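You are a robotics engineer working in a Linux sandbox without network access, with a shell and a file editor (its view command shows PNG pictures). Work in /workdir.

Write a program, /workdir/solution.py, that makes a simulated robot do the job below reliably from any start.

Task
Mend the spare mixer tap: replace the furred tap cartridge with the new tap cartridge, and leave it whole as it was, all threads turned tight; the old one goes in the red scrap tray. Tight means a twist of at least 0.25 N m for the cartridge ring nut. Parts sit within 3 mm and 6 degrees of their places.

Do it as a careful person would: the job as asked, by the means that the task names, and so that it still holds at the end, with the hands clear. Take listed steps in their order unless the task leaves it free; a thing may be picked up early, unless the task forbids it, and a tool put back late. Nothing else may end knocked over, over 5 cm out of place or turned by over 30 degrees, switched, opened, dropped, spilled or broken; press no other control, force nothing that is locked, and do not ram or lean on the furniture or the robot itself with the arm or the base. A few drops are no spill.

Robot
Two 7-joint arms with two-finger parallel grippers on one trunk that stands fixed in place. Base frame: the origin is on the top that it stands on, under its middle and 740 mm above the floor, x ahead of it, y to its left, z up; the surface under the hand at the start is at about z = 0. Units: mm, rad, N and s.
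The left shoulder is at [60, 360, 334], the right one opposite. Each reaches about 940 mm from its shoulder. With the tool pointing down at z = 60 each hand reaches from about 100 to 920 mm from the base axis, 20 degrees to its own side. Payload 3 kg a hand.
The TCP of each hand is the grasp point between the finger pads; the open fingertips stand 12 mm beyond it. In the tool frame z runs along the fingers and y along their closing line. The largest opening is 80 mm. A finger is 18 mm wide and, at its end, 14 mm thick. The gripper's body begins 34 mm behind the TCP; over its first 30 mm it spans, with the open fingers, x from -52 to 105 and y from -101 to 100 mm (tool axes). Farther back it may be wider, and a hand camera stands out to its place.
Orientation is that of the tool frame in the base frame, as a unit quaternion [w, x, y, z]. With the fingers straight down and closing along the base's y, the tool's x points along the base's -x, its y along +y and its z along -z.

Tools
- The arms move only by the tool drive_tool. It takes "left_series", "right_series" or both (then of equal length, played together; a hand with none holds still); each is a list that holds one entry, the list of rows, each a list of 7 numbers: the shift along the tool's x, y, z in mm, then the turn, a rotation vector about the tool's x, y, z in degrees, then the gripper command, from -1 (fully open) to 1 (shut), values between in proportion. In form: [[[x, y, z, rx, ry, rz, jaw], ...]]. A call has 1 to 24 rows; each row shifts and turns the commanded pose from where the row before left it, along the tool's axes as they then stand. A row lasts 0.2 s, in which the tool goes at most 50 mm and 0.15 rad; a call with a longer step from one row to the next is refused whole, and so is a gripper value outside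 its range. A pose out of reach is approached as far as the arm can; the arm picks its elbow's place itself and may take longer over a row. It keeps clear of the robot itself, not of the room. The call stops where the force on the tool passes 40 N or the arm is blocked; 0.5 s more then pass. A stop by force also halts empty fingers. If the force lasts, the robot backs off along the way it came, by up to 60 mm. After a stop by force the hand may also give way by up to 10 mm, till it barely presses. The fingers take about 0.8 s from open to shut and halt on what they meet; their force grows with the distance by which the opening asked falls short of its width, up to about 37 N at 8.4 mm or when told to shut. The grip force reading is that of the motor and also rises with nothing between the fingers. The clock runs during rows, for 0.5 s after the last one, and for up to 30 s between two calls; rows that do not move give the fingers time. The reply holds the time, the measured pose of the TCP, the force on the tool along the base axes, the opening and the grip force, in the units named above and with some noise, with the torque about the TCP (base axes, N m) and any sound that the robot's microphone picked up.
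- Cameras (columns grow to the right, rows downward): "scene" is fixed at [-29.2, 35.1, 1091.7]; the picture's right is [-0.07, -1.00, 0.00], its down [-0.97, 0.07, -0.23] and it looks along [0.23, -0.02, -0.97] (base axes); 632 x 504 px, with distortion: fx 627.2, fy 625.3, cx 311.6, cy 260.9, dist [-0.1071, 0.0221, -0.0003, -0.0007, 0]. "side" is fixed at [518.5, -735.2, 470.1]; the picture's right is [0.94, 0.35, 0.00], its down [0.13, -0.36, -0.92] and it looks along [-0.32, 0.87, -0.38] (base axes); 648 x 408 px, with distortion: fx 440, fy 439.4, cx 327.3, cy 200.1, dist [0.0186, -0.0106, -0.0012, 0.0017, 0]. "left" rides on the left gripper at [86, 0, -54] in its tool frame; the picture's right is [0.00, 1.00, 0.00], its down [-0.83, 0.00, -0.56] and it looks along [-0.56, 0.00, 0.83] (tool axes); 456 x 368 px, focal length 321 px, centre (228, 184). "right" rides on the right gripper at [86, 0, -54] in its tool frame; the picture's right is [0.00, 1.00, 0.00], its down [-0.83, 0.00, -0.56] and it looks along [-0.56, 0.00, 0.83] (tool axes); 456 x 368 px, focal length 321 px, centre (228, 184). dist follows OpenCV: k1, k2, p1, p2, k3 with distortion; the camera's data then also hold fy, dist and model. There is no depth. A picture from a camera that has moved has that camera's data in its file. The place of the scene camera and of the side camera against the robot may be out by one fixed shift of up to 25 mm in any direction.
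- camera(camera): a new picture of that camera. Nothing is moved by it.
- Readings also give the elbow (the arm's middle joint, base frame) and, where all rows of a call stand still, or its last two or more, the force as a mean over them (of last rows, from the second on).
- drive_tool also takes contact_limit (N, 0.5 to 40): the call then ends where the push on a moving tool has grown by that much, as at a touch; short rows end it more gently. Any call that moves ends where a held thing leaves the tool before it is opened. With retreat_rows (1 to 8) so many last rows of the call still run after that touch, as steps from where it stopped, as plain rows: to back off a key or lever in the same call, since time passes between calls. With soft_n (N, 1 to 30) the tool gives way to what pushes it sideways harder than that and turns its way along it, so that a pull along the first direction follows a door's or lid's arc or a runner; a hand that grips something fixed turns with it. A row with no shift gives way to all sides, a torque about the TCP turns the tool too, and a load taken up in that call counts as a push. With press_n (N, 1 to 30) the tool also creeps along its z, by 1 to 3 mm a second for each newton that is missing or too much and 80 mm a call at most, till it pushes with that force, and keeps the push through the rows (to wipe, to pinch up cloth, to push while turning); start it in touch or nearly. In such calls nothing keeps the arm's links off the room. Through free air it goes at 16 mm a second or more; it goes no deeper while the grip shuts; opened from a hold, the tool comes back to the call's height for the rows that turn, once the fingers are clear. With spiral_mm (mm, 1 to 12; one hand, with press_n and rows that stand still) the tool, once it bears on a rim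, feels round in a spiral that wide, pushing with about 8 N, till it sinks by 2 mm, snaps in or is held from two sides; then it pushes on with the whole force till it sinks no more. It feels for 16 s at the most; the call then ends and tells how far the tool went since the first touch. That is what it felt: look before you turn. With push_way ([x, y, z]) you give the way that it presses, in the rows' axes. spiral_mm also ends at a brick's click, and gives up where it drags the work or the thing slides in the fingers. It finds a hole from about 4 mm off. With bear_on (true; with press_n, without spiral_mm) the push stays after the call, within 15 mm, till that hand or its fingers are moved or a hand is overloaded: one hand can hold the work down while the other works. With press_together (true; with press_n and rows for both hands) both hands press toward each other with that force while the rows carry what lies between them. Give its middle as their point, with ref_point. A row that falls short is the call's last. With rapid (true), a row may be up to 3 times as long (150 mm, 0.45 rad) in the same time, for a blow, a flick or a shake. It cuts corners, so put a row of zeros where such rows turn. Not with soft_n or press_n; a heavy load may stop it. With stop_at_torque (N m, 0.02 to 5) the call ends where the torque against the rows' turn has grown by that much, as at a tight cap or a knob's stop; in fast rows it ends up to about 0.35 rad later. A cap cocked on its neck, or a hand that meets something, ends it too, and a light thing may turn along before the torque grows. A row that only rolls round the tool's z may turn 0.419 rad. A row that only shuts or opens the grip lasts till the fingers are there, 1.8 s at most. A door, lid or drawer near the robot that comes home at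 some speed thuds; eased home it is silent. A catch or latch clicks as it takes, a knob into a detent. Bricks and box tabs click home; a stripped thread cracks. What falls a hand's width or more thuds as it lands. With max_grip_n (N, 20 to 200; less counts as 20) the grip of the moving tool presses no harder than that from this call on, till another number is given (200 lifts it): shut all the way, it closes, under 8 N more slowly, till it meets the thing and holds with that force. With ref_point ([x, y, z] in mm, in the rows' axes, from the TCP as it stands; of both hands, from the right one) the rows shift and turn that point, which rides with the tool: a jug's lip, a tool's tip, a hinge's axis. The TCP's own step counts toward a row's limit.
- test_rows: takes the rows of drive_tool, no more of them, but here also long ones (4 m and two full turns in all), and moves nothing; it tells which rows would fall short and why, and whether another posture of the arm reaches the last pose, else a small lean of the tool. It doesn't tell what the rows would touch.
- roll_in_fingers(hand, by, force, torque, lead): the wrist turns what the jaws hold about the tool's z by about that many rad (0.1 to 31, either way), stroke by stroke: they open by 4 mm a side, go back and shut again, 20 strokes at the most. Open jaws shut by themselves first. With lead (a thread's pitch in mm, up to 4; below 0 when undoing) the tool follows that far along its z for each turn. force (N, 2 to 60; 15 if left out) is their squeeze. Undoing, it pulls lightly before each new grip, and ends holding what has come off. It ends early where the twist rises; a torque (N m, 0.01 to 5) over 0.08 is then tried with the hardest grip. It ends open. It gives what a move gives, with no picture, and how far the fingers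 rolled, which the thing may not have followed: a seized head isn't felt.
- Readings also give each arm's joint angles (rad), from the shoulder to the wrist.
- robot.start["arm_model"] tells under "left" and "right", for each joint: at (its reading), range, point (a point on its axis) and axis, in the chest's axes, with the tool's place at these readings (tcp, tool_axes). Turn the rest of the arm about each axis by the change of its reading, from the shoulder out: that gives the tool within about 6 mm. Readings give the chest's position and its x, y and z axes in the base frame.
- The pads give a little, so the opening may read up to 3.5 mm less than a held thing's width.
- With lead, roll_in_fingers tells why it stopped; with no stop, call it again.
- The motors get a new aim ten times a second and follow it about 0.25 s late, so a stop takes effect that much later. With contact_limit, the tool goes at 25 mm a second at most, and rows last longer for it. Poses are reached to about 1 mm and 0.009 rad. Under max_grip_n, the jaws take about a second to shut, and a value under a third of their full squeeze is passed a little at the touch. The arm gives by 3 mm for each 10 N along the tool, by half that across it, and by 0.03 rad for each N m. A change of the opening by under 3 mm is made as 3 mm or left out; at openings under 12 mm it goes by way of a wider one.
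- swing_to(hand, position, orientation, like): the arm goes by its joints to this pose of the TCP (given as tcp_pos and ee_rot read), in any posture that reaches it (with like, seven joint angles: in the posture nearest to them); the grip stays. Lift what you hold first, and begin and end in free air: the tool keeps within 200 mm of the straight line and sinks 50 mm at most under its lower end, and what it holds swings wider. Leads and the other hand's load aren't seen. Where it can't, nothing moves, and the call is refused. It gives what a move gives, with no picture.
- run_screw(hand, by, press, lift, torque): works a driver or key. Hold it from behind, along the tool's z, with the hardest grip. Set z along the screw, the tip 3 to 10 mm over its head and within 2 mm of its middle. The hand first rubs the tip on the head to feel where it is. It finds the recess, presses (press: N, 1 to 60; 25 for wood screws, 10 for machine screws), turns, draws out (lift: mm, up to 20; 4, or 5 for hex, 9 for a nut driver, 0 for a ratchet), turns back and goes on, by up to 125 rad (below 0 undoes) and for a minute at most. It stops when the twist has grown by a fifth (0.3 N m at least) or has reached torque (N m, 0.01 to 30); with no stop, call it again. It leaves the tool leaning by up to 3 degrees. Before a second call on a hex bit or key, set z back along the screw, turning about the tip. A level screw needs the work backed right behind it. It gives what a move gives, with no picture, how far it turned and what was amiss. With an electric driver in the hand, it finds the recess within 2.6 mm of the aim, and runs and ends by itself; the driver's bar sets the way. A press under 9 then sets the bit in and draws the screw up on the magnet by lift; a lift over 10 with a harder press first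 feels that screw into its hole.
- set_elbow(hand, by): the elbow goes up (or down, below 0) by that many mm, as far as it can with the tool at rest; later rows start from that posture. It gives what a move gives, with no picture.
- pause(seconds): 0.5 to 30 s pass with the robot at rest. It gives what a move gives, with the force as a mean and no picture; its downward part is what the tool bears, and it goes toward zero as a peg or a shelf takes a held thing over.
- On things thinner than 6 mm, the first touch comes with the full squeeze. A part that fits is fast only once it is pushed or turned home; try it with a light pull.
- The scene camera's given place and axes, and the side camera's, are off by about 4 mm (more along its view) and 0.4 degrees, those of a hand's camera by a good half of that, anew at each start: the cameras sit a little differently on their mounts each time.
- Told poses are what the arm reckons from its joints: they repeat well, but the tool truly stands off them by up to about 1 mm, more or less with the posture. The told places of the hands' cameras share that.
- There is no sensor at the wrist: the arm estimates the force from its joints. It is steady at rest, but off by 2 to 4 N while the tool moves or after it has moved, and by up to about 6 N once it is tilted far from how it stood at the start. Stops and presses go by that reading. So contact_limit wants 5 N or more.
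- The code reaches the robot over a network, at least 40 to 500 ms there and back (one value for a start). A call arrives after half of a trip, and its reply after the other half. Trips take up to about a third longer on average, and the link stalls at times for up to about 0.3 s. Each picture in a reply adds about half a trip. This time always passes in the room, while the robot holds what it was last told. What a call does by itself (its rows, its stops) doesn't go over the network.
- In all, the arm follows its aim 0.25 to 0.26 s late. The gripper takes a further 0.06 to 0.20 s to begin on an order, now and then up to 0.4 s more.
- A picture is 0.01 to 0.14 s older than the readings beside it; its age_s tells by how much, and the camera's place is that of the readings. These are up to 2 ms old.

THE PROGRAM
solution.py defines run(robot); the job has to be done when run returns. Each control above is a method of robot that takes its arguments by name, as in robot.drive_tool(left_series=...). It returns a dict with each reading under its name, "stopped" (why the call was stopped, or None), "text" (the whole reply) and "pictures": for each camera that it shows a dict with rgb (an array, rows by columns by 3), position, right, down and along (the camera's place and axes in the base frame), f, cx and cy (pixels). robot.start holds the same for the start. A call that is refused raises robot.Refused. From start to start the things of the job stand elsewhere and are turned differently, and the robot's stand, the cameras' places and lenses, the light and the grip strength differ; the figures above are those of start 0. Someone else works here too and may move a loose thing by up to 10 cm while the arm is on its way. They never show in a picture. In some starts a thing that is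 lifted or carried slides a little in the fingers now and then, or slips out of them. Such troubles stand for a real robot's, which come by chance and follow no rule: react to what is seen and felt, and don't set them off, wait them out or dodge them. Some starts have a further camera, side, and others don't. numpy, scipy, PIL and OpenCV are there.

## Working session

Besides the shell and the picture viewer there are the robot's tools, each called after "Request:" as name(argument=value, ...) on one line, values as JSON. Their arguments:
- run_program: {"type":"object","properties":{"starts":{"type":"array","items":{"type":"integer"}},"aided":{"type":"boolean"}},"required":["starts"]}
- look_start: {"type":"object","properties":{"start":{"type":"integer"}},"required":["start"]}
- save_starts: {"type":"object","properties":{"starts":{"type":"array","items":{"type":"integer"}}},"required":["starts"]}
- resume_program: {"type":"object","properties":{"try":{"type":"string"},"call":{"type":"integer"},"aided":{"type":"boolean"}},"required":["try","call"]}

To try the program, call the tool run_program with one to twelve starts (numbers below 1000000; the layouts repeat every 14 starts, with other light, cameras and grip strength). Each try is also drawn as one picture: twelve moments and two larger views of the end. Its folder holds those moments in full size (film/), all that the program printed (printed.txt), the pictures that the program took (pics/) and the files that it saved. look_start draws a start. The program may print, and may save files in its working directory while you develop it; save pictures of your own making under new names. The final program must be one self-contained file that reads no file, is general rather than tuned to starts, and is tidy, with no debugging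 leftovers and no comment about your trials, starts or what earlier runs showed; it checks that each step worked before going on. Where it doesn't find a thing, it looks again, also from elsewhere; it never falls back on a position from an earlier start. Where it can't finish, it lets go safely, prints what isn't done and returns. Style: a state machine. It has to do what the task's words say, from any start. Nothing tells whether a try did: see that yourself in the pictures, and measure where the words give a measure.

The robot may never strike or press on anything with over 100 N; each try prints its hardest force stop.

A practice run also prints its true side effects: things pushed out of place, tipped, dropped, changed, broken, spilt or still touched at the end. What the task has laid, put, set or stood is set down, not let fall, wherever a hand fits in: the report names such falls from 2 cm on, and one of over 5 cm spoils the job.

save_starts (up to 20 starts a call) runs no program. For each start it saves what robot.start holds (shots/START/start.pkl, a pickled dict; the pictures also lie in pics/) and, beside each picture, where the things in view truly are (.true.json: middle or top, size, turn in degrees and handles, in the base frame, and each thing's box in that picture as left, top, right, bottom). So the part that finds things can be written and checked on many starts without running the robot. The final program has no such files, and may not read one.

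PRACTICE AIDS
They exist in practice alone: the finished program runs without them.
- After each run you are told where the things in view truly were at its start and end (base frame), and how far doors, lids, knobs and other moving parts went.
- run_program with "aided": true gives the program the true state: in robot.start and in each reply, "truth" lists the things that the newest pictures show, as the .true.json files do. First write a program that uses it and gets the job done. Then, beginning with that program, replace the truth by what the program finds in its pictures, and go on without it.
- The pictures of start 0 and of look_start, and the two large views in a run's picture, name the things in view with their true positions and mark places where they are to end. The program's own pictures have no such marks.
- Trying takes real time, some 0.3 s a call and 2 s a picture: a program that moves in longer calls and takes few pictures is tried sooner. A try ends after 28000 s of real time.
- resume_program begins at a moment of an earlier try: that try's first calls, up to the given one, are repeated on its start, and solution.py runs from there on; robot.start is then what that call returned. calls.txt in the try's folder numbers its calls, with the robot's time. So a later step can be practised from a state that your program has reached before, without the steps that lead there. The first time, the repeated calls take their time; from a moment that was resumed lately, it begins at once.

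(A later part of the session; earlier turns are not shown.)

Request:
run_program(starts=[476,477,478,479,480,481,482,483,484,485,486,487])

```text
start 476: the program ran to its end; ended at 2838 s after 1391 calls; force stops 0; side effects: none; picture: runs/143_start476/film.png
truly, at the start (base frame, mm): new tap cartridge middle [171.0, -5.0, 34.0], turned -99.0 degrees; cartridge ring nut middle [260.0, 240.0, 96.0], turned 180.0 degrees; mixer lever middle [260.0, 274.0, 129.0], turned 180.0 degrees; scrap dish top [255.0, -260.0, 4.0], turned -90.0 degrees; leaflet middle [572.0, 45.0, 133.0], turned -94.0 degrees; third socket switch middle [808.0, -305.0, 287.0], turned to -7.0 degrees (shut -7.0, open 7.0); fourth socket switch middle [808.0, -335.0, 287.0], turned to 7.0 degrees (shut -7.0, open 7.0); hobby tool box lid middle [684.0, 590.0, 167.0], turned to -0.0 degrees (shut 0.0, open 105.0)
truly, at the end (base frame, mm): 
truly, parts that move: third socket switch turns from -7 (shut) to 7 (open) degrees: -7 at the start, -7 to -7 on the way, -7 at the end; fourth socket switch turns from -7 (shut) to 7 (open) degrees: 7 at the start, 7 to 7 on the way, 7 at the end; hobby tool box lid turns from 0 (shut) to 105 (open) degrees: -0 at the start, -0 to -0 on the way, -0 at the end
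mount: the part has slipped
Looking for the new cartridge.
Looking for the new cartridge.
mount: the part has slipped
Looking for the ring nut.
Looking for the ring nut.
Looking for the ring nut.
Looking for the ring nut.
Looking for the ring nut.
Neither hand can get at what looks like the ring nut.
Looking for the ring nut.
Neither hand can get at what looks like the ring nut.
Looking for the ring nut.
Neither hand can get at what looks like the ring nut.
Looking for the ring nut.
Neither hand can get at what looks like the ring nut.
Looking for the ring nut.
Neither hand can get at what looks like the ring nut.
Looking for the ring nut.
Neither hand can get at what looks like the ring nut.
Looking for the ring nut.
Neither hand can get at what looks like the ring nut.
Looking for the ring nut.
Giving up: the ring nut is nowhere to be found within reach.
Not done: the ring nut is not fitted; the lever is not fitted

start 477: the program ran to its end; ended at 537 s after 371 calls; force stops 0; side effects: none; picture: runs/143_start477/film.png
truly, at the start (base frame, mm): new tap cartridge middle [250.0, 476.0, 34.0], turned -90.0 degrees; cartridge ring nut middle [354.0, 339.0, 96.0], turned 135.0 degrees; mixer lever middle [377.0, 363.0, 129.0], turned 135.0 degrees; scrap dish top [162.0, 190.0, 4.0], turned 37.0 degrees; leaflet middle [380.0, 26.0, 133.0], turned -134.0 degrees; hobby tool box lid middle [901.0, 287.0, 167.0], turned to -0.0 degrees (shut 0.0, open 105.0)
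truly, at the end (base frame, mm): new tap cartridge middle [354.0, 339.0, 95.0], turned -119.0 degrees; cartridge ring nut middle [354.0, 339.0, 96.0], turned -105.0 degrees; mixer lever middle [378.0, 363.0, 129.0], turned 135.0 degrees; furred tap cartridge middle [165.0, 210.0, 38.0], turned 50.0 degrees; scrap dish top [162.0, 190.0, 4.0], turned 37.0 degrees; leaflet middle [380.0, 26.0, 133.0], turned -134.0 degrees
truly, parts that move: hobby tool box lid turns from 0 (shut) to 105 (open) degrees: -0 at the start, -0 to -0 on the way, -0 at the end
The tap has its new cartridge, and the old one is in the scrap tray.

start 478: the program ran to its end; ended at 786 s after 446 calls; force stops 0; side effects: none; picture: runs/143_start478/film.png
truly, at the start (base frame, mm): new tap cartridge middle [336.0, 303.0, 34.0], turned -82.0 degrees; cartridge ring nut middle [210.0, 290.0, 96.0], turned 180.0 degrees; mixer lever middle [210.0, 324.0, 129.0], turned 180.0 degrees; scrap dish top [205.0, -210.0, 4.0], turned -90.0 degrees; leaflet middle [547.0, 103.0, 133.0], turned -82.0 degrees; hobby tool box lid middle [634.0, 640.0, 167.0], turned to -0.0 degrees (shut 0.0, open 105.0)
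truly, at the end (base frame, mm): new tap cartridge middle [210.0, 290.0, 95.0], turned -93.0 degrees; cartridge ring nut middle [210.0, 290.0, 97.0], turned -112.0 degrees; mixer lever middle [210.0, 324.0, 129.0], turned -179.0 degrees; furred tap cartridge middle [195.0, -221.0, 38.0], turned 112.0 degrees; scrap dish top [205.0, -210.0, 4.0], turned -90.0 degrees; fourth socket switch middle [758.0, -285.0, 287.0], turned to 7.0 degrees (shut -7.0, open 7.0); third socket switch middle [758.0, -255.0, 287.0], turned to -7.0 degrees (shut -7.0, open 7.0)
truly, parts that move: hobby tool box lid turns from 0 (shut) to 105 (open) degrees: -0 at the start, -0 to -0 on the way, -0 at the end; fourth socket switch turns from -7 (shut) to 7 (open) degrees: 7 at the start, 7 to 7 on the way, 7 at the end; third socket switch turns from -7 (shut) to 7 (open) degrees: -7 at the start, -7 to -7 on the way, -7 at the end
Looking for the new cartridge.
The tap has its new cartridge, and the old one is in the scrap tray.

start 479: the program ran to its end; ended at 641 s after 410 calls; force stops 0; side effects: none; picture: runs/143_start479/film.png
truly, at the start (base frame, mm): new tap cartridge middle [148.0, 132.0, 34.0], turned -26.0 degrees; cartridge ring nut middle [210.0, 290.0, 96.0], turned 180.0 degrees; mixer lever middle [210.0, 324.0, 129.0], turned 180.0 degrees; scrap dish top [205.0, -210.0, 4.0], turned -90.0 degrees; hobby tool box lid middle [634.0, 640.0, 167.0], turned to -0.0 degrees (shut 0.0, open 105.0); leaflet middle [515.0, 194.0, 133.0], turned -78.0 degrees; hobby tool box middle [635.0, 640.0, 62.0], turned -90.0 degrees
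truly, at the end (base frame, mm): new tap cartridge middle [210.0, 290.0, 95.0], turned 19.0 degrees; cartridge ring nut middle [210.0, 290.0, 97.0], turned -134.0 degrees; mixer lever middle [211.0, 324.0, 129.0], turned 179.0 degrees; furred tap cartridge middle [195.0, -218.0, 38.0], turned 111.0 degrees; scrap dish top [205.0, -210.0, 4.0], turned -90.0 degrees; fourth socket switch middle [758.0, -285.0, 287.0], turned to 7.0 degrees (shut -7.0, open 7.0); third socket switch middle [758.0, -255.0, 287.0], turned to -7.0 degrees (shut -7.0, open 7.0)
truly, parts that move: hobby tool box lid turns from 0 (shut) to 105 (open) degrees: -0 at the start, -0 to -0 on the way, -0 at the end; fourth socket switch turns from -7 (shut) to 7 (open) degrees: 7 at the start, 7 to 7 on the way, 7 at the end; third socket switch turns from -7 (shut) to 7 (open) degrees: -7 at the start, -7 to -7 on the way, -7 at the end
The tap has its new cartridge, and the old one is in the scrap tray.

start 480: the program ran to its end; ended at 839 s after 501 calls; force stops 0; side effects: none; picture: runs/143_start480/film.png
truly, at the start (base frame, mm): new tap cartridge middle [216.0, 175.0, 34.0], turned -125.0 degrees; cartridge ring nut middle [210.0, 290.0, 96.0], turned 180.0 degrees; mixer lever middle [210.0, 324.0, 129.0], turned 180.0 degrees; scrap dish top [205.0, -210.0, 4.0], turned -90.0 degrees; leaflet middle [576.0, 159.0, 133.0], turned -79.0 degrees; hobby tool box lid middle [634.0, 640.0, 167.0], turned to -0.0 degrees (shut 0.0, open 105.0)
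truly, at the end (base frame, mm): new tap cartridge middle [210.0, 290.0, 95.0], turned -9.0 degrees; cartridge ring nut middle [210.0, 290.0, 96.0], turned -130.0 degrees; mixer lever middle [210.0, 324.0, 129.0], turned 180.0 degrees; furred tap cartridge middle [195.0, -221.0, 38.0], turned 73.0 degrees; scrap dish top [205.0, -210.0, 4.0], turned -90.0 degrees; fourth socket switch middle [758.0, -285.0, 287.0], turned to 7.0 degrees (shut -7.0, open 7.0); third socket switch middle [758.0, -255.0, 287.0], turned to -7.0 degrees (shut -7.0, open 7.0)
truly, parts that move: hobby tool box lid turns from 0 (shut) to 105 (open) degrees: -0 at the start, -0 to -0 on the way, -0 at the end; third socket switch turns from -7 (shut) to 7 (open) degrees: -7 at the start, -7 to -7 on the way, -7 at the end; fourth socket switch turns from -7 (shut) to 7 (open) degrees: 7 at the start, 7 to 7 on the way, 7 at the end
fetch: the part has slipped
Looking for the new cartridge.
mount: the part has slipped
Looking for the new cartridge.
fetch: the part has slipped
Looking for the new cartridge.
The tap has its new cartridge, and the old one is in the scrap tray.

start 481: the program ran to its end; ended at 641 s after 361 calls; force stops 0; side effects: none; picture: runs/143_start481/film.png
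truly, at the start (base frame, mm): new tap cartridge middle [127.0, 31.0, 34.0], turned 96.0 degrees; cartridge ring nut middle [260.0, 240.0, 96.0], turned -180.0 degrees; mixer lever middle [260.0, 274.0, 129.0], turned -180.0 degrees; scrap dish top [255.0, -260.0, 4.0], turned -90.0 degrees; leaflet middle [632.0, 128.0, 133.0], turned -105.0 degrees; hobby tool box lid middle [684.0, 590.0, 167.0], turned to -0.0 degrees (shut 0.0, open 105.0); hobby tool box middle [685.0, 590.0, 62.0], turned -90.0 degrees
truly, at the end (base frame, mm): new tap cartridge middle [260.0, 240.0, 95.0], turned 48.0 degrees; cartridge ring nut middle [260.0, 240.0, 96.0], turned -72.0 degrees; mixer lever middle [259.0, 274.0, 129.0], turned -179.0 degrees; furred tap cartridge middle [244.0, -266.0, 38.0], turned 127.0 degrees; scrap dish top [255.0, -260.0, 4.0], turned -90.0 degrees; fourth socket switch middle [809.0, -335.0, 287.0], turned to 7.0 degrees (shut -7.0, open 7.0)
truly, parts that move: hobby tool box lid turns from 0 (shut) to 105 (open) degrees: -0 at the start, -0 to -0 on the way, -0 at the end; fourth socket switch turns from -7 (shut) to 7 (open) degrees: 7 at the start, 7 to 7 on the way, 7 at the end; third socket switch turns from -7 (shut) to 7 (open) degrees: -7 at the start, -7 to -7 on the way, -7 at the end
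Looking for the new cartridge.
fetch: the fingers closed to 0 mm, not on the new cartridge
The tap has its new cartridge, and the old one is in the scrap tray.

start 482: the program ran to its end; ended at 602 s after 356 calls; force stops 0; side effects: none; picture: runs/143_start482/film.png
truly, at the start (base frame, mm): new tap cartridge middle [193.0, -54.0, 34.0], turned -52.0 degrees; cartridge ring nut middle [260.0, 140.0, 96.0], turned -180.0 degrees; mixer lever middle [260.0, 174.0, 129.0], turned -180.0 degrees; scrap dish top [255.0, -360.0, 4.0], turned -90.0 degrees; leaflet middle [564.0, 37.0, 133.0], turned -98.0 degrees; third socket switch middle [809.0, -405.0, 287.0], turned to -7.0 degrees (shut -7.0, open 7.0); hobby tool box lid middle [684.0, 490.0, 167.0], turned to -0.0 degrees (shut 0.0, open 105.0); fourth socket switch middle [809.0, -435.0, 287.0], turned to 7.0 degrees (shut -7.0, open 7.0); hobby tool box middle [685.0, 490.0, 62.0], turned -90.0 degrees
truly, at the end (base frame, mm): new tap cartridge middle [260.0, 140.0, 95.0], turned -113.0 degrees; cartridge ring nut middle [260.0, 140.0, 96.0], turned -58.0 degrees; mixer lever middle [261.0, 174.0, 130.0], turned 179.0 degrees; furred tap cartridge middle [238.0, -356.0, 38.0], turned 105.0 degrees; scrap dish top [255.0, -360.0, 4.0], turned -90.0 degrees; fourth socket switch middle [809.0, -435.0, 287.0], turned to 7.0 degrees (shut -7.0, open 7.0); third socket switch middle [809.0, -405.0, 287.0], turned to -7.0 degrees (shut -7.0, open 7.0)
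truly, parts that move: third socket switch turns from -7 (shut) to 7 (open) degrees: -7 at the start, -7 to -7 on the way, -7 at the end; hobby tool box lid turns from 0 (shut) to 105 (open) degrees: -0 at the start, -0 to -0 on the way, -0 at the end; fourth socket switch turns from -7 (shut) to 7 (open) degrees: 7 at the start, 7 to 7 on the way, 7 at the end
fetch: the part has slipped
Looking for the lever.
The tap has its new cartridge, and the old one is in the scrap tray.

start 483: the program ran to its end; ended at 587 s after 332 calls; force stops 0; side effects: none; picture: runs/143_start483/film.png
truly, at the start (base frame, mm): new tap cartridge middle [103.0, 79.0, 34.0], turned 28.0 degrees; cartridge ring nut middle [260.0, 140.0, 96.0], turned -180.0 degrees; mixer lever middle [260.0, 174.0, 129.0], turned -180.0 degrees; scrap dish top [255.0, -360.0, 4.0], turned -90.0 degrees; hobby tool box lid middle [684.0, 490.0, 167.0], turned to -0.0 degrees (shut 0.0, open 105.0); leaflet middle [553.0, -47.0, 133.0], turned -87.0 degrees; third socket switch middle [809.0, -405.0, 287.0], turned to -7.0 degrees (shut -7.0, open 7.0); fourth socket switch middle [809.0, -435.0, 287.0], turned to 7.0 degrees (shut -7.0, open 7.0); hobby tool box middle [685.0, 490.0, 62.0], turned -90.0 degrees
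truly, at the end (base frame, mm): new tap cartridge middle [260.0, 140.0, 95.0], turned -105.0 degrees; cartridge ring nut middle [260.0, 140.0, 97.0], turned -61.0 degrees; mixer lever middle [260.0, 174.0, 129.0], turned 180.0 degrees; furred tap cartridge middle [237.0, -361.0, 38.0], turned 110.0 degrees; scrap dish top [255.0, -360.0, 4.0], turned -90.0 degrees; fourth socket switch middle [809.0, -435.0, 287.0], turned to 7.0 degrees (shut -7.0, open 7.0); third socket switch middle [809.0, -405.0, 287.0], turned to -7.0 degrees (shut -7.0, open 7.0)
truly, parts that move: hobby tool box lid turns from 0 (shut) to 105 (open) degrees: -0 at the start, -0 to -0 on the way, -0 at the end; third socket switch turns from -7 (shut) to 7 (open) degrees: -7 at the start, -7 to -7 on the way, -7 at the end; fourth socket switch turns from -7 (shut) to 7 (open) degrees: 7 at the start, 7 to 7 on the way, 7 at the end
The tap has its new cartridge, and the old one is in the scrap tray.

start 484: the program ran to its end; ended at 571 s after 348 calls; force stops 0; side effects: none; picture: runs/143_start484/film.png
truly, at the start (base frame, mm): new tap cartridge middle [138.0, 120.0, 34.0], turned 155.0 degrees; cartridge ring nut middle [260.0, 240.0, 96.0], turned 180.0 degrees; mixer lever middle [260.0, 274.0, 129.0], turned 180.0 degrees; scrap dish top [255.0, -260.0, 4.0], turned -90.0 degrees; leaflet middle [560.0, 53.0, 133.0], turned -83.0 degrees; hobby tool box lid middle [684.0, 590.0, 167.0], turned to -0.0 degrees (shut 0.0, open 105.0)
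truly, at the end (base frame, mm): new tap cartridge middle [260.0, 240.0, 95.0], turned 154.0 degrees; cartridge ring nut middle [260.0, 240.0, 96.0], turned -60.0 degrees; mixer lever middle [259.0, 274.0, 129.0], turned -179.0 degrees; furred tap cartridge middle [240.0, -261.0, 38.0], turned 149.0 degrees; scrap dish top [255.0, -260.0, 4.0], turned -90.0 degrees; fourth socket switch middle [808.0, -335.0, 287.0], turned to 7.0 degrees (shut -7.0, open 7.0); third socket switch middle [808.0, -305.0, 287.0], turned to -7.0 degrees (shut -7.0, open 7.0)
truly, parts that move: hobby tool box lid turns from 0 (shut) to 105 (open) degrees: -0 at the start, -0 to -0 on the way, -0 at the end; fourth socket switch turns from -7 (shut) to 7 (open) degrees: 7 at the start, 7 to 7 on the way, 7 at the end; third socket switch turns from -7 (shut) to 7 (open) degrees: -7 at the start, -7 to -7 on the way, -7 at the end
The tap has its new cartridge, and the old one is in the scrap tray.

start 485: the program ran to its end; ended at 608 s after 343 calls; force stops 0; side effects: none; picture: runs/143_start485/film.png
truly, at the start (base frame, mm): new tap cartridge middle [385.0, 228.0, 34.0], turned -133.0 degrees; cartridge ring nut middle [260.0, 140.0, 96.0], turned 180.0 degrees; mixer lever middle [260.0, 174.0, 129.0], turned 180.0 degrees; scrap dish top [185.0, -42.0, 4.0], turned -96.0 degrees; hobby tool box lid middle [684.0, 490.0, 167.0], turned to -0.0 degrees (shut 0.0, open 105.0); leaflet middle [619.0, 41.0, 133.0], turned -107.0 degrees; hobby tool box middle [685.0, 490.0, 62.0], turned -90.0 degrees
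truly, at the end (base frame, mm): new tap cartridge middle [260.0, 140.0, 95.0], turned 122.0 degrees; cartridge ring nut middle [260.0, 140.0, 96.0], turned -62.0 degrees; mixer lever middle [260.0, 174.0, 129.0], turned 179.0 degrees; furred tap cartridge middle [186.0, -40.0, 38.0], turned 143.0 degrees; scrap dish top [185.0, -42.0, 4.0], turned -96.0 degrees; fourth socket switch middle [808.0, -435.0, 287.0], turned to 7.0 degrees (shut -7.0, open 7.0); third socket switch middle [808.0, -405.0, 287.0], turned to -7.0 degrees (shut -7.0, open 7.0)
truly, parts that move: hobby tool box lid turns from 0 (shut) to 105 (open) degrees: -0 at the start, -0 to -0 on the way, -0 at the end; fourth socket switch turns from -7 (shut) to 7 (open) degrees: 7 at the start, 7 to 7 on the way, 7 at the end; third socket switch turns from -7 (shut) to 7 (open) degrees: -7 at the start, -7 to -7 on the way, -7 at the end
The tap has its new cartridge, and the old one is in the scrap tray.

start 486: the program ran to its end; ended at 578 s after 356 calls; force stops 0; side effects: none; picture: runs/143_start486/film.png
truly, at the start (base frame, mm): new tap cartridge middle [190.0, 71.0, 34.0], turned 102.0 degrees; cartridge ring nut middle [260.0, 240.0, 96.0], turned 180.0 degrees; mixer lever middle [260.0, 274.0, 129.0], turned 180.0 degrees; scrap dish top [255.0, -260.0, 4.0], turned -90.0 degrees; hobby tool box lid middle [684.0, 590.0, 167.0], turned to -0.0 degrees (shut 0.0, open 105.0); leaflet middle [551.0, 40.0, 133.0], turned -93.0 degrees; hobby tool box middle [685.0, 590.0, 62.0], turned -90.0 degrees
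truly, at the end (base frame, mm): new tap cartridge middle [260.0, 240.0, 95.0], turned 101.0 degrees; cartridge ring nut middle [260.0, 240.0, 96.0], turned -38.0 degrees; mixer lever middle [260.0, 274.0, 129.0], turned -180.0 degrees; furred tap cartridge middle [238.0, -261.0, 38.0], turned 148.0 degrees; scrap dish top [255.0, -260.0, 4.0], turned -90.0 degrees; fourth socket switch middle [808.0, -335.0, 287.0], turned to 7.0 degrees (shut -7.0, open 7.0)
truly, parts that move: hobby tool box lid turns from 0 (shut) to 105 (open) degrees: -0 at the start, -0 to -0 on the way, -0 at the end; fourth socket switch turns from -7 (shut) to 7 (open) degrees: 7 at the start, 7 to 7 on the way, 7 at the end; third socket switch turns from -7 (shut) to 7 (open) degrees: -7 at the start, -7 to -7 on the way, -7 at the end
The tap has its new cartridge, and the old one is in the scrap tray.

start 487: the program ran to its end; ended at 704 s after 412 calls; force stops 0; side effects: none; picture: runs/143_start487/film.png
truly, at the start (base frame, mm): new tap cartridge middle [280.0, 215.0, 34.0], turned -126.0 degrees; cartridge ring nut middle [354.0, 339.0, 96.0], turned 135.0 degrees; mixer lever middle [377.0, 363.0, 129.0], turned 135.0 degrees; scrap dish top [158.0, 157.0, 4.0], turned -112.0 degrees; leaflet middle [417.0, 32.0, 133.0], turned -151.0 degrees
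truly, at the end (base frame, mm): new tap cartridge middle [354.0, 339.0, 95.0], turned -64.0 degrees; cartridge ring nut middle [354.0, 339.0, 96.0], turned -100.0 degrees; mixer lever middle [377.0, 363.0, 129.0], turned 135.0 degrees; furred tap cartridge middle [153.0, 169.0, 38.0], turned 58.0 degrees; scrap dish top [158.0, 157.0, 4.0], turned -112.0 degrees; third socket switch middle [356.0, -434.0, 287.0], turned to -7.0 degrees (shut -7.0, open 7.0); fourth socket switch middle [335.0, -455.0, 287.0], turned to 7.0 degrees (shut -7.0, open 7.0); leaflet middle [417.0, 32.0, 133.0], turned -151.0 degrees
truly, parts that move: third socket switch turns from -7 (shut) to 7 (open) degrees: -7 at the start, -7 to -7 on the way, -7 at the end; fourth socket switch turns from -7 (shut) to 7 (open) degrees: 7 at the start, 7 to 7 on the way, 7 at the end; hobby tool box lid turns from 0 (shut) to 105 (open) degrees: -0 at the start, -0 to -0 on the way, -0 at the end
Looking for the new cartridge.
mount: the part has slipped
Looking for the lever.
fetch: the part has slipped
Looking for the lever.
The tap has its new cartridge, and the old one is in the scrap tray.
```

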